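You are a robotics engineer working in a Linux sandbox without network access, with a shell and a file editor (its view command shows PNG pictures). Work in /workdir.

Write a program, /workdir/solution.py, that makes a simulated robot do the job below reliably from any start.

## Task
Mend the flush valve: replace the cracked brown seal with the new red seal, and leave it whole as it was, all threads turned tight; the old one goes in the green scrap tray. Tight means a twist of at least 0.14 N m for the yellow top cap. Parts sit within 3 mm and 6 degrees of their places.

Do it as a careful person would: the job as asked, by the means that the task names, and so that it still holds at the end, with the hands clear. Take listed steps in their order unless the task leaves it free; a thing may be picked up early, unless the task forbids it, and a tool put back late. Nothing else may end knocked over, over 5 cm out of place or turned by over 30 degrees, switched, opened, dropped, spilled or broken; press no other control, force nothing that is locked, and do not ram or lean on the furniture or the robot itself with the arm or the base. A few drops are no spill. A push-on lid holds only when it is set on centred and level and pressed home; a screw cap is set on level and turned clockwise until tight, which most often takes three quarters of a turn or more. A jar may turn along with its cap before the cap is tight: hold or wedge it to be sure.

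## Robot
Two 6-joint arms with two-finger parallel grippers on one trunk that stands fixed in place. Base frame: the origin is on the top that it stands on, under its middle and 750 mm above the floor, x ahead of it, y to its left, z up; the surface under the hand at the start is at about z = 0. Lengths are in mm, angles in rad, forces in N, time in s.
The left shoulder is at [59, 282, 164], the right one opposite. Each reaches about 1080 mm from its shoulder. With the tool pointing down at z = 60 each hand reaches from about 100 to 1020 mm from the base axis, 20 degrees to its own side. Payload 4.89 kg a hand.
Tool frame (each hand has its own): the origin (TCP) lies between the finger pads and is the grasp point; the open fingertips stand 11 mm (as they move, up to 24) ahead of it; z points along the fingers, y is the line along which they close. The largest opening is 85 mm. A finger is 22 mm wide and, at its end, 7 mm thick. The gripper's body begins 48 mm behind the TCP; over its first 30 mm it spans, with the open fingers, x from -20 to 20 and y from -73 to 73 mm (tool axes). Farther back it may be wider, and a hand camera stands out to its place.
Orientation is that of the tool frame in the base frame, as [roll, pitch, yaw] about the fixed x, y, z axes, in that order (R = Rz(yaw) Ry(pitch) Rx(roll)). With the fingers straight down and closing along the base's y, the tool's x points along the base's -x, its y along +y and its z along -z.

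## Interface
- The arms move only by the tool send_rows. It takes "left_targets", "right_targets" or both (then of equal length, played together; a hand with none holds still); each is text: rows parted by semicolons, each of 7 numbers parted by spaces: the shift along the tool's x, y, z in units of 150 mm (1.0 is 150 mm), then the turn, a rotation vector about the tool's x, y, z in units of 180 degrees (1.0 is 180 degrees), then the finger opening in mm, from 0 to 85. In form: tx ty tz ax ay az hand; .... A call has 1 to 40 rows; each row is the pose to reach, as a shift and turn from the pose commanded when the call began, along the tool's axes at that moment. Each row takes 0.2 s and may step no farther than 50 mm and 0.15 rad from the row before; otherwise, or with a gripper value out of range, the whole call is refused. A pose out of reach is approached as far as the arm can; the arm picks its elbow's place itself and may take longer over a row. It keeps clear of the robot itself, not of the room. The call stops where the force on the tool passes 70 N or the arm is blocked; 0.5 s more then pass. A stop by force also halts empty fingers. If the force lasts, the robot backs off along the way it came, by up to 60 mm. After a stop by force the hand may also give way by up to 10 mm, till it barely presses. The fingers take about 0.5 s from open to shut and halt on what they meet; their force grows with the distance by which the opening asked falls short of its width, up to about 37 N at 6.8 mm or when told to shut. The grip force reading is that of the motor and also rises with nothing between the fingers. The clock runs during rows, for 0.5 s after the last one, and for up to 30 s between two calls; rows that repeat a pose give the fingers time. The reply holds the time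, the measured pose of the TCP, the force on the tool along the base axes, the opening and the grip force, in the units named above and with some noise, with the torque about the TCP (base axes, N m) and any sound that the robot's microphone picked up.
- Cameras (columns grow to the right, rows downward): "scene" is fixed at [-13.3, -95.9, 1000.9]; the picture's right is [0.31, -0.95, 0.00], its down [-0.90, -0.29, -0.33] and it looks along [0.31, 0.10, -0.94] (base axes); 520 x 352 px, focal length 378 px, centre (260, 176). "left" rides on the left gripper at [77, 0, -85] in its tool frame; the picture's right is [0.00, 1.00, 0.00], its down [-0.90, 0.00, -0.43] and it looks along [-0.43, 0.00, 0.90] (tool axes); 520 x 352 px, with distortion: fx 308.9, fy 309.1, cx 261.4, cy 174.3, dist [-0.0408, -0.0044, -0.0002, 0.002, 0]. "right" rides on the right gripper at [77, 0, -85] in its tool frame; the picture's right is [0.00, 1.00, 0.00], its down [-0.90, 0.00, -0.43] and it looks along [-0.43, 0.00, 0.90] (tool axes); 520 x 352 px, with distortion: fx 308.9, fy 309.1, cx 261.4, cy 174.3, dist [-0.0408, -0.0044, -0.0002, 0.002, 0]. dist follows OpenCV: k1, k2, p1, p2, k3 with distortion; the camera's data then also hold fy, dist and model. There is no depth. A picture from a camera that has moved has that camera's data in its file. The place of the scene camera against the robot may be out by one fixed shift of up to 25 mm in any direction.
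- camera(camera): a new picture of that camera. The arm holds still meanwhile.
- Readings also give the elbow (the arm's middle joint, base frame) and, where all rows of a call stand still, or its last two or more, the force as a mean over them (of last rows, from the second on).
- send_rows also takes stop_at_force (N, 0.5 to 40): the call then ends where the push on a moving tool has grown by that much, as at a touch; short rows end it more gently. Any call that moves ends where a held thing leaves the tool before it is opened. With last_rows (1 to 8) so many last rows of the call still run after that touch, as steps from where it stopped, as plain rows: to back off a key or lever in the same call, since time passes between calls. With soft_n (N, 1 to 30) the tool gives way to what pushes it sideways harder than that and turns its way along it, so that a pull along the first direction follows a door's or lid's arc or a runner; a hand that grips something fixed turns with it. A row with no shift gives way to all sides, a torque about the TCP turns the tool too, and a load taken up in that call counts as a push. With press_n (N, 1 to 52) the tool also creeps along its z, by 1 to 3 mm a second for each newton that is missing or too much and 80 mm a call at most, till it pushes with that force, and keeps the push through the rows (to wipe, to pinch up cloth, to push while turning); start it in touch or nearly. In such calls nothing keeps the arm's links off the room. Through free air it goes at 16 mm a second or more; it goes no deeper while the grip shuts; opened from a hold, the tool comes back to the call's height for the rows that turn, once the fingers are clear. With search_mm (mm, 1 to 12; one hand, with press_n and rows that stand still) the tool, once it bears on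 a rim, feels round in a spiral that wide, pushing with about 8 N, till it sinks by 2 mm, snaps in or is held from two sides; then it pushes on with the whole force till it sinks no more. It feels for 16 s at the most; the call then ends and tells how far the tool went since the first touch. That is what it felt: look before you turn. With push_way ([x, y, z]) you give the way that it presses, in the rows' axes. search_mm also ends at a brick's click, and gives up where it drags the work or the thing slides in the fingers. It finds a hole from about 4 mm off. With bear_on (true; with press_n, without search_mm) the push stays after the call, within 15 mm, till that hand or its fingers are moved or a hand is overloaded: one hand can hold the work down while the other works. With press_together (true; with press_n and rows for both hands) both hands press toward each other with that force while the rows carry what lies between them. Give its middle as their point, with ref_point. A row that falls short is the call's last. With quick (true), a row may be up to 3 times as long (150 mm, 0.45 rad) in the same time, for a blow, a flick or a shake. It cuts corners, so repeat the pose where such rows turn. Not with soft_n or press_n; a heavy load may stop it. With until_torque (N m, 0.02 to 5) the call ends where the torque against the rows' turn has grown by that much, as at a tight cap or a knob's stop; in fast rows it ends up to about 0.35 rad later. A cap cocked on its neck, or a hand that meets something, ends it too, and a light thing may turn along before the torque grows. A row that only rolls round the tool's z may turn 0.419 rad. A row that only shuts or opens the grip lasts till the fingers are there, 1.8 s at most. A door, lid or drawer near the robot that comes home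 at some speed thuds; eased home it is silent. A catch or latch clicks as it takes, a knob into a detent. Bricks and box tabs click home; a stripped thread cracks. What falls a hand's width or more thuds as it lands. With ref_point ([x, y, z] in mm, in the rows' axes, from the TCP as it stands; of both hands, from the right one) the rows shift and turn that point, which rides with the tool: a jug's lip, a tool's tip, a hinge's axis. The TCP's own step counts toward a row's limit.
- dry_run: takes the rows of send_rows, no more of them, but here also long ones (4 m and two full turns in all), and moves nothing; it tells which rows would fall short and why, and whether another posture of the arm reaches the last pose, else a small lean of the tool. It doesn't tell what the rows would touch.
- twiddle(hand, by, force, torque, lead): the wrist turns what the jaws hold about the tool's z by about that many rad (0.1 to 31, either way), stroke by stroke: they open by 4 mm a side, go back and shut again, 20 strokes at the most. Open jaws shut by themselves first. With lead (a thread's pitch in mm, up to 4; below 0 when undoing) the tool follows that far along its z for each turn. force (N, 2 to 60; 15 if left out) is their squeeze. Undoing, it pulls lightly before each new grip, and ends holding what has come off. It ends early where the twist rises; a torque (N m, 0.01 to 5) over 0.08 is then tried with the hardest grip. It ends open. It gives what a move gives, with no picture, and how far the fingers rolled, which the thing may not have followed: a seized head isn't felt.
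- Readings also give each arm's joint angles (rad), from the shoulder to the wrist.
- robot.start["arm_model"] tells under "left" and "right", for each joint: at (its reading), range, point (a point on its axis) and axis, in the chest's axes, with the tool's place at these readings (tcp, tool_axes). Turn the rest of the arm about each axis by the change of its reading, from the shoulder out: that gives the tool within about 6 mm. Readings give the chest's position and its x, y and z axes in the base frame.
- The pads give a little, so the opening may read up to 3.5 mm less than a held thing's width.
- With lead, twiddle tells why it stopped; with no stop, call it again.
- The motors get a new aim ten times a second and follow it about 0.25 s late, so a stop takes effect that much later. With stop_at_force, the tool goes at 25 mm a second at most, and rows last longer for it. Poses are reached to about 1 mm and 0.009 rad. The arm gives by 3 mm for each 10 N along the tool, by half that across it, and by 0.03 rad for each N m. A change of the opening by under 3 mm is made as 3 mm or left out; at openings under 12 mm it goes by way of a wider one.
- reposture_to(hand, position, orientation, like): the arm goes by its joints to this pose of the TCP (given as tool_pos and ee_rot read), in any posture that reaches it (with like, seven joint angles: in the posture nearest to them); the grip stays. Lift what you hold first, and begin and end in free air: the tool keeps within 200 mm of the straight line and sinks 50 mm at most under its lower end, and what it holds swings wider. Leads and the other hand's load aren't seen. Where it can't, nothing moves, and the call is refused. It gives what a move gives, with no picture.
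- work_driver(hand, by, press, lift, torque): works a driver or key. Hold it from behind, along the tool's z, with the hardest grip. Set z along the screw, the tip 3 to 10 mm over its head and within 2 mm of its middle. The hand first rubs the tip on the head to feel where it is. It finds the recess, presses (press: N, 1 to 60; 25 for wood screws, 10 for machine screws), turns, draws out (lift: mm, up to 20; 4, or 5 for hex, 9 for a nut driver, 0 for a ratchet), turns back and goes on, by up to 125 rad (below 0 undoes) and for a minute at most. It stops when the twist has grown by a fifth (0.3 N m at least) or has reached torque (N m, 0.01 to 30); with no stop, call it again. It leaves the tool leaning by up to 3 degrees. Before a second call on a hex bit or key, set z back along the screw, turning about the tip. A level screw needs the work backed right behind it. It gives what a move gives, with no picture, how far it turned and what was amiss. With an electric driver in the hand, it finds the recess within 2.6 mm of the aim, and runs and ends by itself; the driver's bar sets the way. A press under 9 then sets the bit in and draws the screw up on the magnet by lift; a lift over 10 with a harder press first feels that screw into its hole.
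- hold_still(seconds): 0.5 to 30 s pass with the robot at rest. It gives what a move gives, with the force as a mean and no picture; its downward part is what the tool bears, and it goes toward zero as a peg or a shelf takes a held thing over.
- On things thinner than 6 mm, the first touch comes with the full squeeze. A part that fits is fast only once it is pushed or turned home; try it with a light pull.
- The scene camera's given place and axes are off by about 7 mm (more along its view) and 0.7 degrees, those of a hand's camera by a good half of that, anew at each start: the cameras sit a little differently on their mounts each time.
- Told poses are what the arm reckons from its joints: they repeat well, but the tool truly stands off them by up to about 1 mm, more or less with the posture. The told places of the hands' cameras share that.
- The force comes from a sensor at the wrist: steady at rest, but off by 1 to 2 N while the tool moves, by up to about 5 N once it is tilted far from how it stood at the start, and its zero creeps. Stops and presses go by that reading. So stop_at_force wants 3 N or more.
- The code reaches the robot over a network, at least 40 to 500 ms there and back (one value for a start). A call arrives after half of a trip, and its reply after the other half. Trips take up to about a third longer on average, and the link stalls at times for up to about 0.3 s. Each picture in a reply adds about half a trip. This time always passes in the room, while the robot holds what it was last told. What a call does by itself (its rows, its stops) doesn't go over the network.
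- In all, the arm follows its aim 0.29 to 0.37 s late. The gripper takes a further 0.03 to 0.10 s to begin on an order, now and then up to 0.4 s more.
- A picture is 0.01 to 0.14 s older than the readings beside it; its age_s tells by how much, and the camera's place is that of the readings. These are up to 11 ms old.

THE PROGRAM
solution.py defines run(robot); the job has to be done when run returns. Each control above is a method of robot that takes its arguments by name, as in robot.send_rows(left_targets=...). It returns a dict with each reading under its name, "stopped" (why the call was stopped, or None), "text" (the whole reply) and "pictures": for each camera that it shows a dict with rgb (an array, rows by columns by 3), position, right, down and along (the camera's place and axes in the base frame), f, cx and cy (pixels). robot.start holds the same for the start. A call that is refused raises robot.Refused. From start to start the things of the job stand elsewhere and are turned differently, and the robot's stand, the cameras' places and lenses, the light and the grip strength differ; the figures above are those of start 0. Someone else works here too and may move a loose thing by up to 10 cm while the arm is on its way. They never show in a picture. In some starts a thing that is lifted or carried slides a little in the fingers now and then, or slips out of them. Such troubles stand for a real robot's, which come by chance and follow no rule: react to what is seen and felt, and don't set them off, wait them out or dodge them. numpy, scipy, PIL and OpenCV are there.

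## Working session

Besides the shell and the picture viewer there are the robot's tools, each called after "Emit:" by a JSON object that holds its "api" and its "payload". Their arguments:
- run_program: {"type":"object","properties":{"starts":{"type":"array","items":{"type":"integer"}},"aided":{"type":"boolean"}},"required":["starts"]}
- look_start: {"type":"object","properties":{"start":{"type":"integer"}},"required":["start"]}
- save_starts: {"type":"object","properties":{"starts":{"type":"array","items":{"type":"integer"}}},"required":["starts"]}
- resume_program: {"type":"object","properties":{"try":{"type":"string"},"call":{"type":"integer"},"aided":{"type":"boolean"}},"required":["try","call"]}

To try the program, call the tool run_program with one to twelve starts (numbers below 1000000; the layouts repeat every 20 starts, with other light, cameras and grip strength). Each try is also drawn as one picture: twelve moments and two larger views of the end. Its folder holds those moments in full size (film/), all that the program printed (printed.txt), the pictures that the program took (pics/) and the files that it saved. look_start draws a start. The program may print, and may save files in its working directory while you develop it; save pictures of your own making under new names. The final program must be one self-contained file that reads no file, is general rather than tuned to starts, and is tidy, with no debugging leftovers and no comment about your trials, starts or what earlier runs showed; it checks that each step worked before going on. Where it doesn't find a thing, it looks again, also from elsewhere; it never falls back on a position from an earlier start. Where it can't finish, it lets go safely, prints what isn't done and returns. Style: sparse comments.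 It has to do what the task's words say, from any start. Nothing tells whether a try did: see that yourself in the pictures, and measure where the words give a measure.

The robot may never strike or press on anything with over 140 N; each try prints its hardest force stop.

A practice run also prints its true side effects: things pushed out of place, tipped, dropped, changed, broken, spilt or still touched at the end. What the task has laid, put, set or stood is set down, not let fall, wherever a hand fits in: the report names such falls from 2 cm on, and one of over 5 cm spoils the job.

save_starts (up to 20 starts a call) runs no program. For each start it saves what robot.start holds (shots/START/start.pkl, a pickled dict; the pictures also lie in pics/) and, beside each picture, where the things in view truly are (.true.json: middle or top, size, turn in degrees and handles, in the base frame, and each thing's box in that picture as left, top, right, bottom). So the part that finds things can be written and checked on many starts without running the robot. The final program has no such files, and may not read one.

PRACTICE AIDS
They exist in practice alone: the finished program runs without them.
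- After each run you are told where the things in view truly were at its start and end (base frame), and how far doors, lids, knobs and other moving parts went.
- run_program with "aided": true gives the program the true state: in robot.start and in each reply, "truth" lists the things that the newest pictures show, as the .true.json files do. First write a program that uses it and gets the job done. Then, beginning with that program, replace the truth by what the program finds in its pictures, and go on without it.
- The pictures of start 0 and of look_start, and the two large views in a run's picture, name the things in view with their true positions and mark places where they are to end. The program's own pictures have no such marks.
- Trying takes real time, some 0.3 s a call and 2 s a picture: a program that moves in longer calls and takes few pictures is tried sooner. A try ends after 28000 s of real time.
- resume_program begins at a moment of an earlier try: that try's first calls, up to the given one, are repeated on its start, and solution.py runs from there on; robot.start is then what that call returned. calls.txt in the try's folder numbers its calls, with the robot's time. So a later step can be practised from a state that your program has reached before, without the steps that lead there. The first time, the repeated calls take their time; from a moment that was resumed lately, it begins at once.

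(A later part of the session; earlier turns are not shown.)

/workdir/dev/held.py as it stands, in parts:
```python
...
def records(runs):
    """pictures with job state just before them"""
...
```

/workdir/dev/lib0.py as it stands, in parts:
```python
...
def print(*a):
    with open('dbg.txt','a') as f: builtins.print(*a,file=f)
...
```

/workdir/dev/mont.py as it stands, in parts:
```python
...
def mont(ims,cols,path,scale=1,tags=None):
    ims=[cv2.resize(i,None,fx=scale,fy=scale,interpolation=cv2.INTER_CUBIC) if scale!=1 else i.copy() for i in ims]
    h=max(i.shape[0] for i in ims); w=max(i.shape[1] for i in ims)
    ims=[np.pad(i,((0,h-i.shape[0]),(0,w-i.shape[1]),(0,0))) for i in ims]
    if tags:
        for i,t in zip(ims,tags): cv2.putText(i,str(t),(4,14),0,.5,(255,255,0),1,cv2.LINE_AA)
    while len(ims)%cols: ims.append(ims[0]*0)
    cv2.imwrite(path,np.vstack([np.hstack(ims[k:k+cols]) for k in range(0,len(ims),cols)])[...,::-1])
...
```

View /workdir/runs/024_start103/film.png

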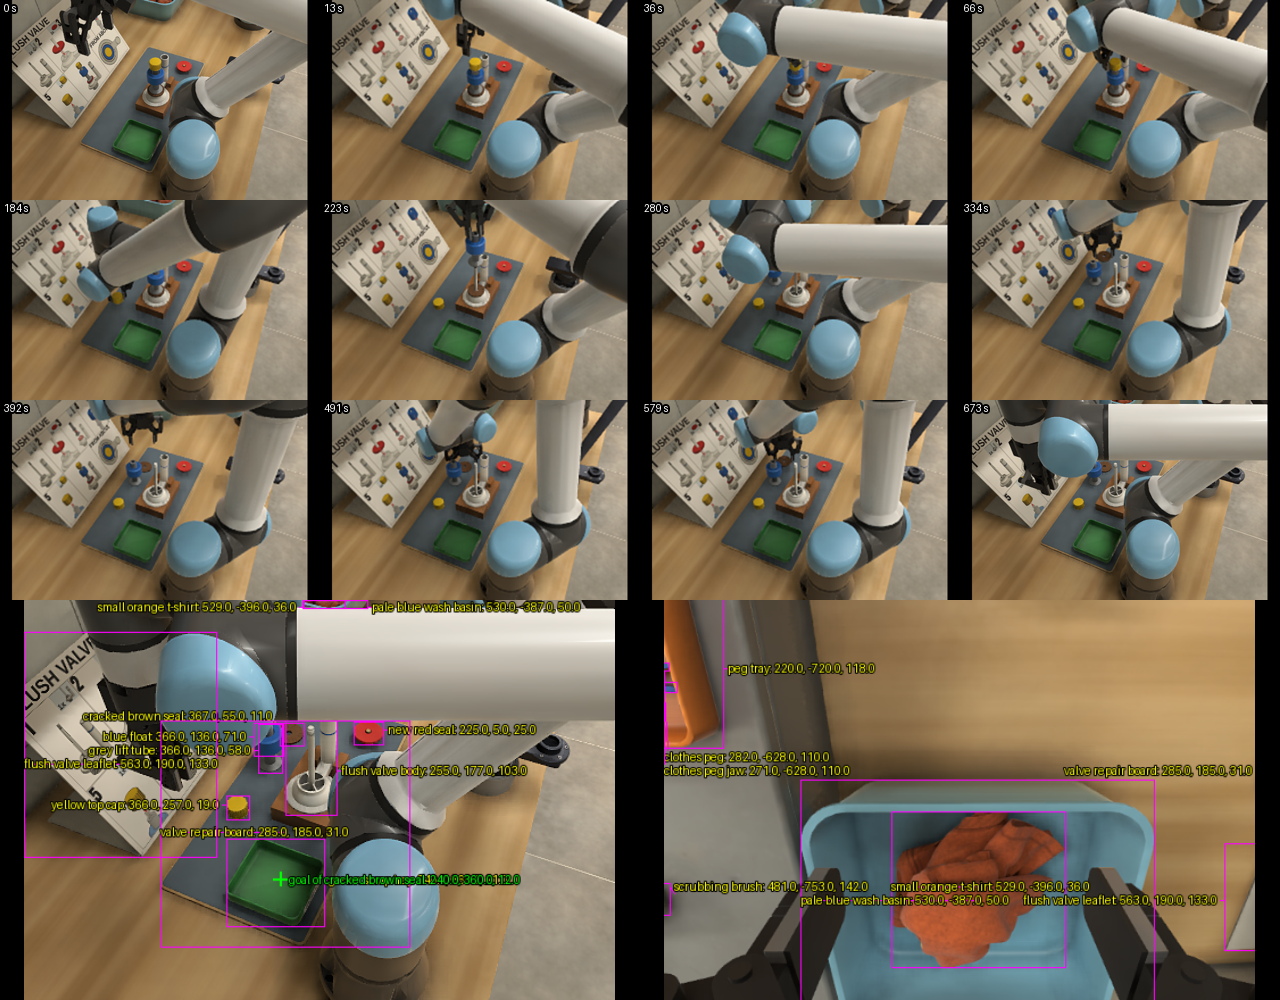

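```bash
cd /workdir/dev; cat spy.py mk.sh rep.sh lg.py; cat p5_parts.py
```

```text
import pickle as _pickle, time as _time, traceback as _tb
NAMES = {'yellow cap': ('yellow top cap', 11), 'lift tube': ('grey lift tube', 50), 'brown seal': ('cracked brown seal', 3), 'red seal': ('new red seal', 3), 'float': ('blue float', 17)}
import sys; DROPS = []; COUNT = {}
class Spy:
    def __init__(s, robot):
        s.r = robot; s.log = []; s.tag = []; s.t = s.dry = 0; s.truth = {}
        s.start = robot.start; s.Refused = robot.Refused
        s.log.append(dict(call='start', tag='', rep=robot.start))
    def inject(s, kw):
        if not (JOB.held and len(kw) == 1): return
        key = next(iter(kw)); rows = kw[key].split(';'); tags = '/'.join(s.tag)
        for d in DROPS:
            if d[0] in tags and len(rows) > 6 and JOB.arm.holding and (d[0].startswith('pick') or 'carry' in tags):
                DROPS.remove(d); f = np.random.default_rng(int(abs(s.start['pictures']['scene']['position'][0]) * 100) + len(DROPS)).uniform(*d[1:])
                k = max(1, int(f * len(rows))); w = str(min(85, JOB.held.width + 25))
                rows = rows[:k] + [' '.join(r.split()[:6] + [w]) for r in (rows + rows[-1:] * 3)[k:k + 3]]
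                s.r.send_rows(**{key: ';'.join(rows[:40])}); rep = s.r.send_rows(**{key: ';'.join([f'0 0 0 0 0 0 {JOB.arm.grip}'] * 12)})
                s.truth = {t['name']: t for t in s.r.camera(camera='scene').get('truth', [])}
                names = [NAMES[JOB.held.name][0]] + ['blue float'] * (JOB.held is JOB.lift)
                dbg('DROP', d[0], round(f, 2), 'from', np.array(rep[JOB.arm.side + '_tool_pos']) - JOB.bench.p, 'to', *[x for n in names for x in ((s.truth[n]['centre'] - JOB.bench.p, s.truth[n]['tilt']) if n in s.truth else ['?'])])
                return {**rep, 'stopped': 'the held thing left the tool'}
    def __getattr__(s, name):
        def call(**kw):
            rep = s.inject(kw) if name == 'send_rows' else None
            rep = rep or getattr(s.r, name)(**kw)
            s.t = rep.get('time_s') or s.t
            if name == 'camera': s.truth = {t['name']: t for t in rep.get('truth', [])}
            s.log.append(dict(call=name, tag='/'.join(s.tag[-2:]), kw={k: v for k, v in kw.items() if 'targets' not in k}, rep=rep, mount=JOB.mount))
            if name != 'dry_run' and rep.get('stopped') and 'left the tool' not in rep['stopped'] and 'as was asked' not in rep['stopped'] and 'rose to the torque' not in rep['stopped'] and 'come off its' not in rep['stopped']: dbg('STOP', name, rep['stopped'][:90], rep[JOB.arm.side + '_tool_pos'] if JOB.arm else '')
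            if name == 'dry_run' and 'fall short' in rep['text']: s.dry += 1
            if name != 'dry_run' and 'sound' in rep.get('text', ''): dbg('SOUND', [l for l in rep['text'].split('\n') if 'sound' in l])
            return rep
        return call
def dbg(*a):
    def f(x):
        if isinstance(x, np.ndarray): return str(np.round(x, 1).tolist()).replace(' ', '')
        return round(float(x), 2) if isinstance(x, (float, np.floating)) else x
    with open('dbg.txt', 'a') as fh: print(f'{len(SPY.log) - 1}@{SPY.t:.0f}', *map(f, a), file=fh)
def _err(part, pose):
    n, h = NAMES[part.name]; t = SPY.truth.get(n)
    return ('err', pose.along(h) - t['centre'], 'tilt', round(pose.tilt / DEGREE), t['tilt']) if t else ('at', pose.p, round(pose.tilt / DEGREE))
def _bad(part, pose):
    e = _err(part, pose); return e[0] == 'err' and np.linalg.norm(e[1]) > 2.8
_fit = fit; LAST = []
def fit(guesses, *a, **k):
    r = _fit(guesses, *a, **k); LAST.extend(guesses); return r
def _sup(): 
    r = f'{max([g.support for g in LAST] or [0]):.2f}/{len(LAST)}'; LAST.clear(); return r
def _wrap(name, after=None):
    orig = getattr(Job, name)
    def w(self, *a, **k):
        SPY.tag.append(name + ('.' + a[0].name[:3] if a and isinstance(a[0], Part) else ''))
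        if after: LAST.clear()
        try:
            r = orig(self, *a, **k)
            if after: after(self, r, *a)
            return r
        except Trouble as e:
            if not hasattr(e, 'seen') and not isinstance(e, Slipped): e.seen = 1; COUNT[str(e)] = COUNT.get(str(e), 0) + 1; COUNT[str(e)] > 4 and sys.exit(); dbg('TROUBLE', '/'.join(SPY.tag), e, self.arm.pose.p if self.arm else '')
            raise
        finally: SPY.tag.pop()
    setattr(Job, name, w)
_wrap('spot', lambda j, r, part, *a: (r is None and SPY.tag[-2][:4] == 'pick' or r and _bad(part, r)) and dbg('spot', part.name, *(_err(part, r) if r else ['NONE']), _sup()))
_wrap('seek', lambda j, r, part: (len(SPY.log) > 70 or _bad(part, part.pose)) and dbg('seek', part.name, *_err(part, part.pose), _sup()))
_wrap('check_hold', lambda j, r: (r or SPY.tag[-2][:8] in ('slide_on', 'screw_on') or _bad(j.held, j.arm.pose @ j.hold)) and dbg('hold', SPY.tag[-2], j.held.name[:3], 'SLID' * bool(r), *_err(j.held, j.arm.pose @ j.hold), 'in', j.hold.along(j.held.grips[0].height), round(np.degrees(np.arctan2(j.hold.axis[0], -j.hold.axis[2]))), 'w', j.arm.width, 'az', round(np.degrees(heading(j.arm.pose.R[:, 1]) + np.pi / 2)), _sup()))
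_wrap('calibrate', lambda j, r, v: r or dbg('calib', r, j.mount[:3], j.bench.p if r else v, _sup()))
_wrap('cap_is_free', lambda j, r, g: r or dbg('free', r, np.array([g.pose.p[2] - 78 for g in LAST]), _sup()))
_wrap('thread_takes', lambda j, r: r or dbg('takes', r, np.array([l['rep'][j.arm.side + '_tool_pos'][2] for l in SPY.log[-4:] if l['call'] == 'send_rows'])))
for _n in 'pick locate set_aside scrap slide_on screw_on back_off carry lower finish get_bearings unscrew'.split(): _wrap(_n)
_init = Job.__init__
def _newinit(self, robot):
    global JOB
    JOB = self; _init(self, robot)
Job.__init__ = _newinit
_run = run
def run(robot):
    global SPY
    SPY = Spy(robot); t = _time.process_time()
    try: _run(SPY); dbg('END cpu', round(_time.process_time() - t), 'dry', SPY.dry)
    except SystemExit: dbg('GAVE UP')
    except Exception: dbg('CRASH', _tb.format_exc()[-700:])
    finally: _pickle.dump(SPY.log, open('log.pkl', 'wb'))
#!/bin/bash
cd /workdir/dev; cat p1_head.py p2_motion.py p3_room.py p4_vision.py p5_parts.py p6_job.py "$@" > ../solution.py; python3 -m pyflakes ../solution.py 2>&1 | grep -v "No module" | head; python3 -c "import runpy; runpy.run_path('../solution.py')"
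#!/bin/bash
cd /workdir/runs; n=$(ls | sed 's/_.*//' | sort -n | tail -1); for d in ${1:-$n}_start*; do echo "== $d"; cut -c1-${2:-170} $d/dbg.txt; done
import pickle,sys,numpy as np
run,lo,hi=sys.argv[1],int(sys.argv[2]),int(sys.argv[3]); names=sys.argv[4:]
log=pickle.load(open(f'../runs/{run}/log.pkl','rb'))
f=lambda v:str(np.round(v,2).tolist()).replace(' ','')
for i in range(lo,min(hi,len(log))):
    l=log[i]; r=l['rep']
    if l['call']=='dry_run': continue
    if l['call']=='camera':
        print(i,'cam',l['tag'][-20:],*[(n,f(t['centre']),t['tilt']) for t in r.get('truth',[]) for n in names if n in t['name']])
    else: print(i,l['call'][:4],l['tag'][-20:],l.get('kw',{}).get('stop_at_force',''),f(r['left_tool_pos']),'F',f(r['left_contact_force']),'T',f(r['left_ft_torque']),r['left_width'],(r.get('stopped') or '')[:70][-40:])


# ---------------------------------------------------------------- parts

class Grip(NamedTuple):
    """The pads pinch the axis at a height, so far ahead of the TCP, the tool leaning so many degrees from it."""
    height: float
    ahead: float
    lean: float
    cost: float = 0.0
    roll: float = 0.0

    def pose(self):
        R = tool(0.0, self.lean * DEGREE) @ turn(self.roll * DEGREE * Z)
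        return Pose(self.height * Z - self.ahead * R[:, 2], R)


@dataclass
class Part:
    name: str
    shape: tuple
    width: float
    seat: float
    grips: tuple
    lying: float = None
    soft: bool = False
    play: float = 0.0
    pose: Pose = None

    @property
    def middle(self):
        """The height of the middle of the piece by which the part is spotted."""
        return (self.shape[0].low + self.shape[0].high) / 2

    @property
    def top(self):
        return max(drum.high for drum in self.shape)

    def shapes(self, pose):
        """How it may look in a pose: unless it stands, its first piece may have slid along its axis."""
        first, *rest = self.shape
        return [(first._replace(low=first.low + slide, high=first.high + slide), *rest)
                for slide in np.arange(0, self.play * (pose.tilt > 1) + 1, 3)]

    def solid(self):
        return union([drum.solid(self.pose) for drum in self.shape])

    def skin(self):
        return np.concatenate([drum.skin() for drum in self.shape])

    def resting(self, place, R=UPRIGHT):
        """Its pose when, turned so, it rests on a place."""
        lowest = min((drum.corners() @ R[2]).min() for drum in self.shape)
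        return Pose(place - at_height(self.middle * R[:, 2], lowest), R)

    def flipped(self, pose):
        return pose.turned(turn(np.pi * pose.R[:, 0]), pose.along(self.middle))


CAP = Drum("yellow", 17.7, 0, 22, 1, (17.0,))
FLOAT = Drum("blue", 27, 0, 34, 2.5)
FLOAT_ON_TUBE = FLOAT._replace(low=46, high=80)
TUBE = (Drum("grey", 11, 8, 100, 1, (5.8,)), Drum("grey", 22, 0, 3, 0.5), Drum("grey", 16, 43, 46, 0.5))
ROD = Drum("grey", 5, 100, ROD_TOP, 0.8)

# The first grip is the usual one; the dearer ones stand up a fallen part, or at least move it to a freer place.
CAP_GRIPS = (Grip(12, 13, 0), *(Grip(11, 16, lean, 3000) for lean in (35, 25, -20, -40, -55, -65)),
             *(Grip(11, 16, lean, 6000) for lean in (125, 115, -145, -155)),
             *(Grip(11, 16, lean, 9000) for lean in (60, 90, -90, -120, 150, 180)),
             Grip(11, 16, 90, 9000, 90), Grip(11, 16, 90, 9000, -90))
TUBE_GRIPS = (Grip(93, 15, 12), Grip(94, 13, 0, 400), *(Grip(92, 19, lean, 3000) for lean in (35, 45, 60, -45, -60)),
              Grip(25, 13, 90, 9000), Grip(25, 13, -90, 9000))
SEAL_GRIPS = (Grip(3, 13, 35), Grip(3, 15, 55, 1500), Grip(3, 16, 0, 3000),
              *(Grip(3, 17, lean, 4000) for lean in (20, -20, -40, -60, 70)))


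def seal(name, colour):
    return Part(name, (Drum(colour, 28, 0, 6, 0.3, (6.25, 27.8)),), 56, 72, SEAL_GRIPS, soft=True)


def tipped(degrees, yaws):
    return [turn(yaw * Z) @ turn(degrees * DEGREE * Y) for yaw in yaws]


def cap_is_reversed(view, pose):
    """True if the view shows the cap's bore at the other end than this pose has it."""
    facing = unit(view.camera.p - pose.along(CAP.high / 2)) @ pose.axis
    inner, outer = (view.sample(view.rgb[..., 0], view.project((pose.p + circle @ pose.R.T)[None]))
                    for circle in (CAP.circle(radius, CAP.high * (facing > 0)) for radius in (3.5, 8)))
    bore = np.median(np.abs(inner - outer) / (outer + 1)) > 0.3
    return abs(facing) > 0.6 and bore == (facing > 0)


def valve_sightings(view):
    """(score, place) of each yellow patch that sits on a blue one as the cap does on the float, best first."""
    found = []
    for pixels in view.blobs("yellow", 12):
        place = at_height(view.on_plane(pixels.mean(0), 190)[0], 0)
        cap = view.cover(CAP.corners(), Pose(place + 179 * Z))
        below = view.cover(FLOAT.corners(), Pose(place + 124 * Z)) & ~cap
        shared = cap[pixels[:, 1].astype(int), pixels[:, 0].astype(int)].sum()
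        if below.any():
            found.append((shared / (cap.sum() + len(pixels) - shared) * view.mask("blue")[below].mean(), place))
    return sorted(found, key=lambda sighting: -sighting[0])


def bench_yaw(views, valve):
    """How the valve is turned, told by the bright mouth of its overflow pipe."""
    yaws = around(240)
    mouths = valve + np.array([turn(yaw * Z) @ PIPE_OFFSET for yaw in yaws]) + PIPE_TOP * Z
    score = 0
    for view in views:
        rim, bore, beyond = (view.sample(view.rgb.min(-1), view.project(mouths[:, None] + r * towards(around(24))))
                             for r in (12, 8, 16))
        score = score + np.percentile(2 * rim - bore - beyond, 30, axis=1)
    return yaws[np.argmax(score)]


def tray_in(view):
    """The scrap tray's frame, if the view shows it whole."""
    for pixels in view.blobs("green", 400)[:2]:
        hull = cv2.convexHull(pixels.astype(np.float32))[:, 0]
        (x, y), sides, angle = cv2.minAreaRect(view.on_plane(hull, 23)[:, :2].astype(np.float32))
        if 104 < min(sides) and max(sides) < 145 and hull.min() > 1 and (hull < view.size - 2).all():
            return Pose(np.array([x, y, 0.0]), turn((angle + 90 * (sides[0] < sides[1])) * DEGREE * Z))
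    return None


def tray_is_at(view, frame):
    corners = np.array([(x, y, z) for x in (-63, 63) for y in (-58, 58) for z in (BOARD, TRAY_RIM + 1)])
    outline = view.cover(corners, frame)
    return any(outline[tuple(pixels.astype(int).T[::-1])].mean() > 0.97 for pixels in view.blobs("green", 4000)[:1])
```

```bash
cd /workdir/dev; ./mk.sh spy.py; cat p4_vision.py
```

```text
# ---------------------------------------------------------------- vision

COLOURS = {
    "yellow": lambda r, g, b: (g < r) & ((b < 0.45 * g) & (g > 0.66 * r) | (b < 0.6 * g) & (g - b > 0.66 * (r - b))),
    "blue": lambda r, g, b: (b > 1.19 * g) & (b > 1.36 * r),
    "red": lambda r, g, b: (r > 1.8 * b) & ((r > 2.1 * g) & (g < 1.6 * b) | (r > 1.8 * g) & (g < 1.15 * b)),
    "green": lambda r, g, b: (g > 1.3 * r) & (g > 1.3 * b),
    "brown": lambda r, g, b: (r > 1.27 * g) & (r < 2.0 * g) & (g > 1.1 * b) & (g < 2.0 * b),
    "grey": lambda r, g, b: (r < 1.45 * b) & (b < 1.45 * r) & (r < 1.25 * g),
}
VIVID = ("yellow", "blue", "red", "green")


class Drum(NamedTuple):
    """A cylinder with chamfered rims, one piece of a part's shape; rings are circles seen on its faces."""
    colour: str
    radius: float
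    low: float
    high: float
    chamfer: float = 0.0
    rings: tuple = ()
    squash: tuple = (1, 1, 1)

    def circle(self, radius, height):
        return (radius * towards(around(72)) + height * Z) * self.squash

    def corners(self):
        r, c = self.radius, self.chamfer
        profile = ((r - c, self.low), (r, self.low + c), (r, self.high - c), (r - c, self.high))
        return np.concatenate([self.circle(*corner) for corner in profile])

    def solid(self, pose):
        return cylinder(pose, self.radius, self.low, self.high)

    def skin(self):
        """Points on the surface, about 10 mm apart."""
        circles = [(self.radius, z) for z in np.linspace(self.low, self.high, int(self.high - self.low) // 12 + 2)]
        circles += [(radius, self.low) for radius in np.arange(0, self.radius - 4, 9)]
        return np.concatenate([radius * towards(around(int(radius * 0.6) + 1)) + z * Z for radius, z in circles])


class View:
    """A picture and its camera. The mount is the camera's error of place, in its own axes."""

    def __init__(self, picture, mount=np.zeros(6), screens=()):
        self.rgb = np.asarray(picture["rgb"], np.float32)
        self.told = Pose(np.array(picture["position"]),
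                         np.column_stack([picture[axis] for axis in ("right", "down", "along")]))
        self.focal = np.array([picture["f"], picture.get("fy", picture["f"])])
        self.centre = np.array([picture["cx"], picture["cy"]])
        self.distortion = np.array(picture.get("dist", np.zeros(5)), float)
        self.size = np.array(self.rgb.shape[1::-1])
        self.screens = list(screens)
        self.masks = {}
        self.remount(mount)

    def remount(self, mount):
        self.camera = self.told @ Pose(mount[:3], turn(mount[3:]))

    def project(self, points):
        local = (points - self.camera.p) @ self.camera.R
        x, y = np.moveaxis(np.clip(local[..., :2] / np.maximum(local[..., 2:], 1), -1.5, 1.5), -1, 0)
        k1, k2, p1, p2, k3 = self.distortion
        r2 = x * x + y * y
        radial = 1 + r2 * (k1 + r2 * (k2 + r2 * k3))
        bent = [x * radial + 2 * p1 * x * y + p2 * (r2 + 2 * x * x),
                y * radial + 2 * p2 * x * y + p1 * (r2 + 2 * y * y)]
        return np.stack(bent, -1) * self.focal + self.centre

    def on_plane(self, pixels, z):
        """Where the rays through these pixels meet a level plane."""
        bent = ((np.reshape(pixels, (-1, 1, 2)) - self.centre) / self.focal).astype(float)
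        flat = cv2.undistortPoints(bent, np.eye(3), self.distortion)[:, 0]
        rays = np.column_stack([flat, np.ones(len(flat))]) @ self.camera.R.T
        return self.camera.p + rays * (z - self.camera.p[2]) / np.minimum(rays[:, 2:], -1e-3)

    def shows(self, points, screens=()):
        """Which of the points lie in the picture with no known solid before them."""
        pixels = self.project(points)
        shown = ((pixels > 3) & (pixels < self.size - 4)).all(-1)
        rays = np.linspace(self.camera.p, points, 60)[12:-1]
        for solid in (*self.screens, *screens):
            shown &= solid(rays).min(0) > 0
        return shown

    def mask(self, colour):
        if colour not in self.masks:
            smooth = cv2.GaussianBlur(self.rgb, (0, 0), 0.8) + 1
            found = COLOURS[colour](*np.moveaxis(smooth, -1, 0)) & (smooth.max(-1) > 22)
            self.masks[colour] = found.astype(np.float32)
        return self.masks[colour]

    def blobs(self, colour, least=25, brightest=256):
        """The pixels of each patch of this colour, largest first."""
        mask = self.mask(colour) * (cv2.GaussianBlur(self.rgb[..., 0], (0, 0), 1.5) < brightest)
        count, labels, stats, _ = cv2.connectedComponentsWithStats(mask.astype(np.uint8))
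        areas = stats[:, cv2.CC_STAT_AREA]
        return [np.argwhere(labels == label)[:, ::-1].astype(float)
                for label in sorted(range(1, count), key=lambda label: -areas[label]) if areas[label] >= least]

    def discs(self, colour, diameter):
        """Patches shaped like such a disc, and darker than any wood of like colour around them; the best first."""
        found = []
        for brightest in np.geomspace(30, 256, 18):
            for pixels in self.blobs(colour, 200, brightest):
                middle, (spreads, axes) = pixels.mean(0), np.linalg.eigh(np.cov(pixels.T) + 0.1 * np.eye(2))
                short, long = radii = 2 * np.sqrt(spreads)
                size = 2 * long / self.focal[0] * ((self.on_plane(middle, 25)[0] - self.camera.p) @ self.camera.axis)
                inner, outer = ((middle + towards(around(48))[:, :2] * (radii + by) @ axes.T)[None] for by in (-3, 3))
                alike = self.sample(self.rgb[..., 0], outer) < 1.2 * self.sample(self.rgb[..., 0], inner)
                flaws = (size / diameter - 1, len(pixels) / (np.pi * short * long) - 1,
                         np.mean(alike * self.sample(self.mask(colour), outer)))
                if np.abs(flaws).sum() < 0.45 and short > 0.35 * long:
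                    found.append((np.abs(flaws).sum(), pixels))
        return [pixels for _, pixels in sorted(found, key=lambda disc: disc[0])]

    def cover(self, corners, pose):
        """The pixels that a convex thing with these corners would cover."""
        hull = cv2.convexHull(self.project(pose.p + corners @ pose.R.T).round().astype(np.int32))
        return cv2.fillConvexPoly(np.zeros(self.rgb.shape[:2], np.uint8), hull, 1) > 0

    def sample(self, image, pixels):
        return cv2.remap(image, pixels.astype(np.float32), None, cv2.INTER_LINEAR,
                         borderMode=cv2.BORDER_REPLICATE)

    def outline(self, drum, pose):
        """Points of the drum on its edges in the picture, the edges' normals there, and which are outermost."""
        corners = drum.corners()
        pixels = self.project(pose.p + corners @ pose.R.T).astype(np.float32)
        hull = cv2.convexHull(pixels, returnPoints=False)[:, 0]
        loops = [corners[hull]]
        eye = (self.camera.p - pose.p) @ pose.axis
        if not drum.low - 3 < eye < drum.high + 3:
            loops += [drum.circle(radius, np.clip(eye, drum.low, drum.high)) for radius in drum.rings]
        found = []
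        for index, loop in enumerate(loops):
            loop = np.concatenate([loop, loop[:1]])
            steps = np.diff(self.project(pose.p + loop @ pose.R.T), axis=0)
            run = np.r_[0, np.linalg.norm(steps, axis=1).cumsum()]
            marks = np.linspace(0, run[-1], int(np.clip(run[-1] / 3, 12, 120)), endpoint=False)
            points = np.column_stack([np.interp(marks, run, column) for column in loop.T])
            curve = self.project(pose.p + points @ pose.R.T)
            normals = unit(np.roll(curve, 1, 0) - np.roll(curve, -1, 0))[:, ::-1] * (1, -1)
            normals *= np.sign((normals * (curve - curve.mean(0))).sum())
            keep = [index == 0 or cv2.pointPolygonTest(pixels[hull], tuple(pixel), True) > 4 for pixel in curve]
            found.append((points[keep], normals[keep], np.full(sum(keep), index == 0)))
        return (np.concatenate(column) for column in zip(*found))

    def edges(self, pixels, normals, outermost, colour, reach):
        """For each pixel, how far along its normal an edge of this colour lies; NaN where none does."""
        steps = np.arange(-reach - 2.5, reach + 2.6, 0.5)
        lines = pixels[:, None] + steps[:, None] * normals[:, None]
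        beside = normals[:, None, ::-1] * (1, -1)
        profile = np.mean([self.sample(self.rgb, lines + side * beside) for side in (-1, 0, 1)], 0)
        slope = np.linalg.norm(profile[:, 6:-2] - profile[:, 2:-6], axis=-1)
        before, peak, after = slope[:, :-2], slope[:, 1:-1], slope[:, 2:]
        member = self.sample(self.mask(colour), lines) > 0.5
        inside, outside = member[:, :-10], member[:, 10:]
        ending = inside * (1 - outside * (colour in VIVID) * (1.0 if reach > 6 else 0.4))
        offsets = steps[5:-5]
        score = np.where(outermost[:, None], ending, (inside | outside) * (reach <= 6))
        score *= np.sqrt(peak) * np.exp(-(offsets / reach) ** 2) * (peak >= np.maximum(before, after)) * (peak > 8)
        best = np.arange(len(pixels)), score.argmax(1)
        fine = 0.25 * (after - before) / np.maximum(2 * peak - before - after, 1e-3)
        return np.where(score[best] > 0, offsets[best[1]] + fine[best], np.nan)


@dataclass
class Guess:
    """A shape at a pose, free to shift and to turn about a pivot by about so much along the pivot's axes."""
    shape: tuple
    pose: Pose
    shift: tuple
    swivel: tuple = (0, 0, 0)
    pivot: Pose = None
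    screens: tuple = ()
    support: float = 0.0
    seen: float = 0.0

    def moved(self, amounts):
        pivot = self.pivot or Pose(self.pose.along((self.shape[0].low + self.shape[0].high) / 2))
        turned = self.pose.turned(turn(pivot.R @ (amounts[3:] * self.swivel)), pivot.p)
        return turned.shifted(pivot.R @ (amounts[:3] * self.shift))


def fit(guesses, views, reaches=(12, 6, 3, 2), mount_spread=None):
    """Move the guesses till their outlines lie on the pictures' edges; with a spread, the camera's mount too.

    Each guess is told what share of its outline is in view (seen) and what share of that
    lies on an edge (support). Returns the mount.
    """
    state = np.zeros((len(guesses) + (mount_spread is not None), 6))

    def poses(state):
        if mount_spread is not None:
            for view in views:
                view.remount(state[-1] * mount_spread)
        return [guess.moved(amounts) for guess, amounts in zip(guesses, state)]

    def misses(state):
        now = poses(state)
        return np.concatenate([((view.project(now[index].p + points @ now[index].R.T) - edge) * normals).sum(1)
                               for index, view, points, normals, edge in matches])

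    for reach in reaches:
        now, matches, counts = poses(state), [], np.full((len(guesses), 3), 1e-9)
        drums = [(index, drum) for index, guess in enumerate(guesses) for drum in guess.shape]
        vivid_only = reach > 6 and any(drum.colour in VIVID for _, drum in drums)
        for view in views:
            for index, drum in drums:
                if vivid_only and drum.colour not in VIVID:
                    continue
                points, normals, outermost = view.outline(drum, now[index])
                placed = now[index].p + points @ now[index].R.T
                others = [other.solid(now[i]) for i, other in drums if other is not drum]
                shown = view.shows(placed, (*others, *guesses[index].screens))
                counts[index, :2] += len(shown), shown.sum()
                if shown.any():
                    points, normals, pixels = points[shown], normals[shown], view.project(placed[shown])
                    offsets = view.edges(pixels, normals, outermost[shown], drum.colour, reach)
                    found = ~np.isnan(offsets)
                    counts[index, 2] += (np.abs(offsets[found]) < 1.3).sum()
                    edge = pixels + offsets[:, None] * normals
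                    matches.append((index, view, points[found], normals[found], edge[found]))
        if not matches:
            break
        miss = misses(state)
        nudges = 1e-3 * np.eye(state.size).reshape(-1, *state.shape)
        slopes = np.column_stack([(misses(state + nudge) - miss) / 1e-3 for nudge in nudges])
        step = np.zeros(state.size)
        for _ in range(6):
            weighted = slopes.T / (1 + ((miss + slopes @ step) / (reach / 3)) ** 2)
            step = -np.linalg.solve(weighted @ slopes + np.eye(state.size), weighted @ miss + state.ravel())
        state += step.reshape(state.shape)
    for guess, pose, (total, shown, agreed) in zip(guesses, poses(state), counts):
        guess.pose, guess.seen, guess.support = pose, shown / total, agreed / max(shown, 15)
    return None if mount_spread is None else state[-1] * mount_spread


def best_fit(guesses, views, reaches, doubt=lambda pose: 0.0):
    """Fit each guess by itself; the one that lies best on the edges, less the doubt about its pose."""
    for guess in guesses:
        fit([guess], views, reaches)
    return max(guesses, key=lambda guess: guess.support * min(guess.seen / 0.4, 1) - doubt(guess.pose))
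```

Emit:
{"api": "run_program", "payload": {"starts": [103,106,109], "aided": true}}

```text
start 103: the program ran to its end; ended at 531 s after 223 calls; force stops 0; side effects: none; picture: runs/025_start103/film.png
truly, at the start (base frame, mm): new red seal middle [225.0, 5.0, 25.0], turned -90.0 degrees; grey lift tube middle [255.0, 195.0, 128.0], turned -90.0 degrees; blue float middle [255.0, 195.0, 141.0], turned -90.0 degrees; yellow top cap middle [255.0, 195.0, 190.0], turned -90.0 degrees; cracked brown seal middle [255.0, 195.0, 75.0], turned -90.0 degrees; valve scrap top [240.0, 360.0, 12.0], turned -90.0 degrees; small orange t-shirt middle [529.0, -396.0, 36.0], its own corners (two of the hem, then the upper outer ends) [[615.0, -382.0, 6.0], [537.0, -400.0, 5.0], [481.0, -297.0, 5.0], [586.0, -470.0, 5.0]], the middle of its top edge [439.0, -368.0, 6.0], 21% lying open; pale blue wash basin middle [530.0, -387.0, 50.0], turned -90.0 degrees; flush valve body middle [255.0, 176.0, 103.0], turned -90.0 degrees; green scrap tray middle [240.0, 360.0, 21.0], turned -90.0 degrees; valve repair board middle [285.0, 185.0, 31.0], turned -90.0 degrees; flush valve leaflet middle [563.0, 190.0, 133.0], turned -89.0 degrees
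truly, at the end (base frame, mm): new red seal middle [256.0, 195.0, 75.0], turned -61.0 degrees; grey lift tube middle [256.0, 195.0, 128.0], turned -83.0 degrees; blue float middle [257.0, 195.0, 141.0], turned -87.0 degrees; yellow top cap middle [256.0, 194.0, 190.0], turned -163.0 degrees; cracked brown seal middle [239.0, 362.0, 15.0], turned -88.0 degrees; valve scrap top [240.0, 360.0, 12.0], turned -90.0 degrees; green scrap tray middle [240.0, 360.0, 21.0], turned -90.0 degrees; clothes peg middle [282.0, -628.0, 110.0], turned -89.0 degrees; clothes peg jaw middle [271.0, -628.0, 110.0], turned to -0.0 degrees (shut 0.0, open 18.0); small orange t-shirt middle [529.0, -396.0, 36.0], its own corners (two of the hem, then the upper outer ends) [[615.0, -382.0, 6.0], [537.0, -400.0, 5.0], [481.0, -297.0, 5.0], [586.0, -470.0, 5.0]], the middle of its top edge [439.0, -368.0, 6.0], 21% lying open; pale blue wash basin middle [530.0, -387.0, 50.0], turned -90.0 degrees; flush valve body middle [256.0, 175.0, 103.0], turned -90.0 degrees; valve repair board middle [285.0, 185.0, 31.0], turned -90.0 degrees; flush valve leaflet middle [563.0, 190.0, 133.0], turned -89.0 degrees; peg tray middle [220.0, -720.0, 118.0], turned -90.0 degrees; scrubbing brush middle [481.0, -753.0, 142.0], turned 100.0 degrees
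truly, parts that move: clothes peg jaw turns from 0 (shut) to 18 (open) degrees: -0 at the start, -0 to -0 on the way, -0 at the end
yellow cap: it is not where it was
The valve has its new seal and is tight; the old seal is in the scrap tray.

start 106: the program ran to its end; ended at 1042 s after 551 calls; force stops 0; side effects: none; picture: runs/025_start106/film.png
truly, at the start (base frame, mm): new red seal middle [225.0, -145.0, 25.0], turned -90.0 degrees; grey lift tube middle [255.0, 45.0, 128.0], turned -90.0 degrees; blue float middle [255.0, 45.0, 141.0], turned -90.0 degrees; yellow top cap middle [255.0, 45.0, 190.0], turned -90.0 degrees; cracked brown seal middle [255.0, 45.0, 75.0], turned -90.0 degrees; valve scrap top [240.0, 210.0, 12.0], turned -90.0 degrees; flush valve leaflet middle [543.0, -21.0, 133.0], turned -88.0 degrees; flush valve body middle [255.0, 26.0, 103.0], turned -90.0 degrees; green scrap tray middle [240.0, 210.0, 21.0], turned -90.0 degrees; pale blue wash basin middle [530.0, -537.0, 50.0], turned -90.0 degrees; small orange t-shirt middle [529.0, -546.0, 36.0], its own corners (two of the hem, then the upper outer ends) [[615.0, -532.0, 6.0], [537.0, -550.0, 5.0], [481.0, -447.0, 5.0], [586.0, -620.0, 5.0]], the middle of its top edge [439.0, -518.0, 6.0], 21% lying open; valve repair board middle [285.0, 35.0, 31.0], turned -90.0 degrees
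truly, at the end (base frame, mm): new red seal middle [225.0, -145.0, 25.0], turned -90.0 degrees; grey lift tube middle [367.0, -14.0, 58.0], turned -89.0 degrees; blue float middle [366.0, -14.0, 71.0], turned -89.0 degrees; yellow top cap middle [366.0, 106.0, 19.0], turned 21.0 degrees; cracked brown seal middle [239.0, 209.0, 15.0], turned -165.0 degrees; valve scrap top [240.0, 210.0, 12.0], turned -90.0 degrees; flush valve body middle [255.0, 27.0, 103.0], turned -89.0 degrees; small orange t-shirt middle [529.0, -546.0, 36.0], its own corners (two of the hem, then the upper outer ends) [[615.0, -532.0, 6.0], [537.0, -550.0, 5.0], [481.0, -447.0, 5.0], [586.0, -620.0, 5.0]], the middle of its top edge [439.0, -518.0, 6.0], 21% lying open; pale blue wash basin middle [530.0, -537.0, 50.0], turned -90.0 degrees; valve repair board middle [285.0, 35.0, 31.0], turned -90.0 degrees; flush valve leaflet middle [543.0, -21.0, 133.0], turned -88.0 degrees
brown seal: the brown seal was not found
brown seal: the brown seal was not found
brown seal: the brown seal was not found
brown seal: the brown seal was not found

start 109: the program ran to its end; ended at 535 s after 200 calls; force stops 0; side effects: none; picture: runs/025_start109/film.png
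truly, at the start (base frame, mm): new red seal middle [225.0, -145.0, 25.0], turned -90.0 degrees; grey lift tube middle [255.0, 45.0, 128.0], turned -90.0 degrees; blue float middle [255.0, 45.0, 141.0], turned -90.0 degrees; yellow top cap middle [255.0, 45.0, 190.0], turned -90.0 degrees; cracked brown seal middle [255.0, 45.0, 75.0], turned -90.0 degrees; valve scrap top [240.0, 210.0, 12.0], turned -90.0 degrees; flush valve leaflet middle [563.0, -7.0, 133.0], turned -90.0 degrees; pale blue wash basin middle [530.0, -537.0, 50.0], turned -90.0 degrees; small orange t-shirt middle [529.0, -546.0, 36.0], its own corners (two of the hem, then the upper outer ends) [[615.0, -532.0, 6.0], [537.0, -550.0, 5.0], [481.0, -447.0, 5.0], [586.0, -620.0, 5.0]], the middle of its top edge [439.0, -518.0, 6.0], 21% lying open; green scrap tray middle [240.0, 210.0, 21.0], turned -90.0 degrees; flush valve body middle [255.0, 26.0, 103.0], turned -90.0 degrees; valve repair board middle [285.0, 35.0, 31.0], turned -90.0 degrees
truly, at the end (base frame, mm): new red seal middle [254.0, 44.0, 75.0], turned -15.0 degrees; grey lift tube middle [254.0, 44.0, 128.0], turned -90.0 degrees; blue float middle [254.0, 44.0, 141.0], turned -90.0 degrees; yellow top cap middle [254.0, 44.0, 190.0], turned -106.0 degrees; cracked brown seal middle [239.0, 209.0, 15.0], turned -165.0 degrees; valve scrap top [240.0, 210.0, 12.0], turned -90.0 degrees; green scrap tray middle [240.0, 210.0, 21.0], turned -90.0 degrees; small orange t-shirt middle [529.0, -546.0, 36.0], its own corners (two of the hem, then the upper outer ends) [[615.0, -532.0, 6.0], [537.0, -550.0, 5.0], [481.0, -447.0, 5.0], [586.0, -620.0, 5.0]], the middle of its top edge [439.0, -518.0, 6.0], 21% lying open; pale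 blue wash basin middle [530.0, -537.0, 50.0], turned -90.0 degrees; flush valve body middle [254.0, 25.0, 103.0], turned -89.0 degrees
The valve has its new seal and is tight; the old seal is in the scrap tray.
```

```bash
cd /workdir/dev; ./rep.sh "" 200 | head -70; cat held.py t2.py t9.py mont.py show.py replay.py
```

```text
== 025_start103
179@390 spot yellow cap NONE 0.00/2
179@390 TROUBLE pick.yel it is not where it was [365.6,257.5,77.7]
195@410 seek yellow cap err [-0.4,-0.1,0.0] tilt 0 0 0.99/2
223@531 END cpu 36 dry 0
== 025_start106
227@483 TROUBLE locate.bro/seek.bro the brown seal was not found [272.9,-224.6,258.3]
322@648 TROUBLE locate.bro/seek.bro the brown seal was not found [274.7,-224.9,258.5]
393@773 TROUBLE locate.bro/seek.bro the brown seal was not found [304.8,-233.6,258.0]
469@904 TROUBLE locate.bro/seek.bro the brown seal was not found [304.0,-232.6,258.1]
551@1042 GAVE UP
== 025_start109
200@535 END cpu 30 dry 0
from replay import *
exec(source())
import glob
NAMES = {'cap': ('yellow top cap', 11), 'lift': ('grey lift tube', 50), 'old': ('cracked brown seal', 3), 'new': ('new red seal', 3)}
def records(runs):
    """pictures with job state just before them"""
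    for run in runs:
        log=pickle.load(open(f'/workdir/runs/{run}/log.pkl','rb'))
        for i,l in enumerate(log):
            r=l['rep']
            if 'left_tool_pos' in r and l['call']!='dry_run': hand=Pose(np.array(r['left_tool_pos']),Rotation.from_euler('xyz',r['left_ee_rot']).as_matrix()); w=r['left_width']
            if l['call']=='camera' and 'left' in r['pictures']:
                yield dict(run=run,i=i,tag=l['tag'],pic=r['pictures']['left'],hand=hand,w=w,mount=l['mount'],truth={t['name']:t for t in r.get('truth',[])})
def fingers(hand,w):
    a=Arm.__new__(Arm); a.pose=hand; a.width=w; return a.finger_solids()
RUNS=['011_start7','012_start19','012_start2','012_start6','012_start8']
if __name__=='__main__':
  last=None
  for d in records(RUNS):
    t=d['truth'].get('new red seal')
    if 'check_hold' in d['tag'] and t and np.linalg.norm(np.array(t['centre'])-d['hand'].p)<25:
        key=(d['run'],d['tag'],round(d['w']))
        if key==last: continue
        last=key
        v=View(d['pic'],d['mount'],fingers(d['hand'],d['w']))
        c=np.array(t['centre']); h=d['hand']
        y=unit(h.R[:,1]*[1,1,0]); R=np.column_stack([np.cross(y,Z),y,Z])
        out=[]
        ray=unit(c-v.camera.p)
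        for sx,sy in ((1,d['w']/56),(1,1),(1,.975),(1,.955),(1.02,.955)):
            sh=(Drum('red',28,0,6,.3,(6.25,27.8),(sx,sy,1)),)
            g=Guess(sh,Pose(c-3*Z,R),(3,3,3),(.03,.05,.03),Pose(h.along(14),h.R))
            fit([g],[v],(8,5,4,3,2)); e=g.pose.along(3)-c
            out.append(f'{e@ray:5.1f} {np.linalg.norm(e-(e@ray)*ray):3.1f} {g.support:.2f}')
        print(d['run'][-7:],d['i'],d['tag'][:10],d['w'],h.inverse().p@np.zeros(3)+((c-h.p)@h.R).round(1),' | '.join(out))
from held import *
from mont import mont
def draw(v,guesses,s,crop):
    im=cv2.resize(v.rgb.astype(np.uint8),None,fx=s,fy=s,interpolation=cv2.INTER_CUBIC); allp=[]
    for g in guesses:
        for d in g.shape:
            pts,n,om=v.outline(d,g.pose); P=g.pose.p+pts@g.pose.R.T; px=v.project(P); allp.append(px)
            sh=v.shows(P,[o.solid(h.pose) for h in guesses for o in h.shape if o is not d]); off=v.edges(px,n,om,d.colour,2)
            for q,a,o in zip(px,sh,off):
                if a: cv2.circle(im,tuple(((q+.5)*s-.5).round().astype(int)),1,(0,255,0) if abs(o)<1.3 else (255,0,0),-1)
    a=np.concatenate(allp); c=(a.max(0)+a.min(0))/2; x,y=(np.clip(c-crop/2,0,v.size-crop)*s).astype(int); return im[y:y+crop*s,x:x+crop*s]
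def true_tube(d):
    t,f=(d['truth'][n] for n in ('grey lift tube','blue float')); h=heading(np.subtract(f['centre'],t['centre']))
    R=tipped(t['tilt'],[h])[0]; return Pose(np.array(t['centre'])-50*R[:,2],R)
if __name__=='__main__':
  ims=[];tags=[]
  for run,idx in (('017_start63',(110,113)),('017_start64',(116,)),('017_start67',(131,)),('017_start76',(217,220))):
    for d in records([run]):
        if d['i'] in idx:
            v=View(d['pic'],d['mount'],fingers(d['hand'],d['w'])); g=Guess((FLOAT_ON_TUBE,*TUBE),true_tube(d),(1,1,1),(.02,)*3); fit([g],[v],(3,2))
            ims.append(draw(v,[g],2,220)); tags.append(f"{run[-2:]} {d['i']} {g.support:.2f}")
  mont(ims,3,'/workdir/v/a.png',1,tags)
from t2 import *
runs=sorted(os.path.basename(p) for p in glob.glob('/workdir/runs/0[12][0-9]_*') if os.path.exists(p+'/log.pkl') and 'seek brown' in open(p+'/dbg.txt').read())
import collections
for run in runs:
    c=collections.Counter(); ex=[]
    for d in records([run]):
        if 'seek.bro' not in d['tag'] or sum(c.values())>=24: continue
        v=View(d['pic'],d['mount']); t=d['truth'].get('cracked brown seal'); D=v.discs('brown',56)
        px=v.project(np.array(t['centre'])) if t else None
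        ins=t is not None and (px>15).all() and (px<v.size-15).all()
        hit=[ins and np.linalg.norm(p.mean(0)-px)<15 for p in D]
        k=('in' if ins else 'out', 'first' if hit[:1]==[True] else 'later' if any(hit) else 'false' if D else 'none'); c[k]+=1
        if k[1] in('false','later'): ex.append((d['i'],v.on_plane(D[0].mean(0),25)[0].round().tolist()[:2]))
    print(run,dict(c),ex[:3])
import sys,pickle,cv2,numpy as np
def mont(ims,cols,path,scale=1,tags=None):
    ims=[cv2.resize(i,None,fx=scale,fy=scale,interpolation=cv2.INTER_CUBIC) if scale!=1 else i.copy() for i in ims]
    h=max(i.shape[0] for i in ims); w=max(i.shape[1] for i in ims)
    ims=[np.pad(i,((0,h-i.shape[0]),(0,w-i.shape[1]),(0,0))) for i in ims]
    if tags:
        for i,t in zip(ims,tags): cv2.putText(i,str(t),(4,14),0,.5,(255,255,0),1,cv2.LINE_AA)
    while len(ims)%cols: ims.append(ims[0]*0)
    cv2.imwrite(path,np.vstack([np.hstack(ims[k:k+cols]) for k in range(0,len(ims),cols)])[...,::-1])
if __name__=='__main__':
    log=pickle.load(open(sys.argv[1]+'/log.pkl','rb'))
    cols=int(sys.argv[2]); sc=float(sys.argv[3])
    idx=[int(a) for a in sys.argv[4:]] or range(len(log))
    mont([log[i]['pic']['rgb'] for i in idx],cols,'/workdir/v/a.png',sc,[f"{i} {log[i]['tag']}" for i in idx])
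import sys,pickle
from mont import mont
def pics(run,cam=None):
    log=pickle.load(open(f'/workdir/runs/{run}/log.pkl','rb'))
    return [(i,l['tag'],c,p) for i,l in enumerate(log) for c,p in (l['rep'].get('pictures') or {}).items() if cam in (None,c) and l['call']!='start']
if __name__=='__main__':
    cols=int(sys.argv[1]); sc=float(sys.argv[2]); ims=[];tags=[]
    for a in sys.argv[3:]:
        run,_,sel=a.partition(':')
        P=pics(run)
        if not sel: print([(i,t,c[0]) for i,t,c,p in P]); continue
        for s in sel.split(','):
            m=[x for x in P if x[1]==s or str(x[0])==s][:1]
            for i,t,c,p in m: ims.append(p['rgb']); tags.append(f'{run[-7:]} {i} {t}')
    if ims: mont(ims,cols,'/workdir/v/a.png',sc,tags)
import pickle,sys,os,time
import numpy as np
np.set_printoptions(linewidth=200,suppress=True,precision=2)
def source(): return ''.join(open('/workdir/dev/'+f).read() for f in 'p1_head.py p2_motion.py p3_room.py p4_vision.py p5_parts.py p6_job.py'.split())
class Stop(BaseException): pass
class Replay:
    class Refused(Exception): pass
    def __init__(s,run,upto):
        s.log=pickle.load(open(f'/workdir/runs/{run}/log.pkl','rb')); s.start=s.log[0]['rep']; s.i=0; s.upto=upto
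    def __getattr__(s,name):
        def call(**kw):
            if name=='dry_run':
                if s.log[s.i+1]['call']!='dry_run': return dict(text='')
            else:
                while s.log[s.i+1]['call']=='dry_run': s.i+=1
            if s.i>=s.upto: raise Stop
            s.i+=1; assert s.log[s.i]['call']==name,(s.i,name,s.log[s.i]['call'])
            return s.log[s.i]['rep']
        return call
def replay(G,run,upto):
    r=Replay(run,upto); job=G['Job'](r)
    try:
        for n,f in job.steps(): f()
    except Stop: pass
    return job
```

```bash
cd /workdir/dev; cat > t10.py <<'E'
from t2 import *
ims=[];tags=[]
for d in records(['025_start106']):
    if 'bro' in d['tag'] or d['i']<12:
        t=d['truth'].get('cracked brown seal')
        if d['i']<200 and t: print(d['i'],d['tag'],t['centre'],d['hand'].p.round())
        if t and t['centre'][2]<20 and len(ims)<4: ims.append(d['pic']['rgb']); tags.append(f"{d['i']} {d['tag']}")
mont(ims,2,'/workdir/v/a.png',1,tags)
E
python3 t10.py
```

```text
9 get_bearings [255.0, 45.0, 75.0] [262.  53. 272.]
92 locate.bro [254.0, 45.0, 75.0] [256.  44. 246.]
95 pick.bro [254.0, 45.0, 75.0] [230.  69. 124.]
98 pick.bro/check_hold [254.0, 45.0, 75.0] [248.  51.  86.]
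100 pick.bro/check_hold [254.0, 45.0, 204.0] [249.  51. 215.]
104 scrap.bro [241.0, 209.0, 61.0] [245. 216.  72.]
113 locate.bro [239.0, 209.0, 15.0] [240. 208. 145.]
116 locate.bro [239.0, 209.0, 15.0] [253.  45. 165.]
119 locate.bro/seek.bro [239.0, 209.0, 15.0] [239. 208. 258.]
122 locate.bro/seek.bro [239.0, 209.0, 15.0] [221. -45. 150.]
125 locate.bro/seek.bro [239.0, 209.0, 15.0] [220. -45. 231.]
128 locate.bro/seek.bro [239.0, 209.0, 15.0] [221. -45. 151.]
131 locate.bro/seek.bro [239.0, 209.0, 15.0] [220. -44. 231.]
134 locate.bro/seek.bro [239.0, 209.0, 15.0] [238. 208. 258.]
137 locate.bro/seek.bro [239.0, 209.0, 15.0] [241. 207. 137.]
140 locate.bro/seek.bro [239.0, 209.0, 15.0] [240. 207. 137.]
143 locate.bro/seek.bro [239.0, 209.0, 15.0] [240. 207. 137.]
146 locate.bro/seek.bro [239.0, 209.0, 15.0] [240. 207. 137.]
149 locate.bro/seek.bro [239.0, 209.0, 15.0] [294. 195. 257.]
152 locate.bro/seek.bro [239.0, 209.0, 15.0] [239. 207. 138.]
155 locate.bro/seek.bro [239.0, 209.0, 15.0] [239. 207. 137.]
158 locate.bro/seek.bro [239.0, 209.0, 15.0] [239. 207. 137.]
161 locate.bro/seek.bro [239.0, 209.0, 15.0] [239. 207. 137.]
164 locate.bro/seek.bro [239.0, 209.0, 15.0] [293. 195. 258.]
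167 locate.bro/seek.bro [239.0, 209.0, 15.0] [213.  46. 258.]
170 locate.bro/seek.bro [239.0, 209.0, 15.0] [213.  46. 258.]
173 locate.bro/seek.bro [239.0, 209.0, 15.0] [246. 217. 127.]
176 locate.bro/seek.bro [239.0, 209.0, 15.0] [246. 217. 127.]
179 locate.bro/seek.bro [239.0, 209.0, 15.0] [246. 217. 127.]
182 locate.bro/seek.bro [239.0, 209.0, 15.0] [246. 217. 127.]
185 locate.bro/seek.bro [239.0, 209.0, 15.0] [274. 376. 258.]
188 locate.bro/seek.bro [239.0, 209.0, 15.0] [274. 375. 257.]
191 locate.bro/seek.bro [239.0, 209.0, 15.0] [229.  82. 155.]
194 locate.bro/seek.bro [239.0, 209.0, 15.0] [230.  82. 154.]
197 locate.bro/seek.bro [239.0, 209.0, 15.0] [229.  81. 154.]
```

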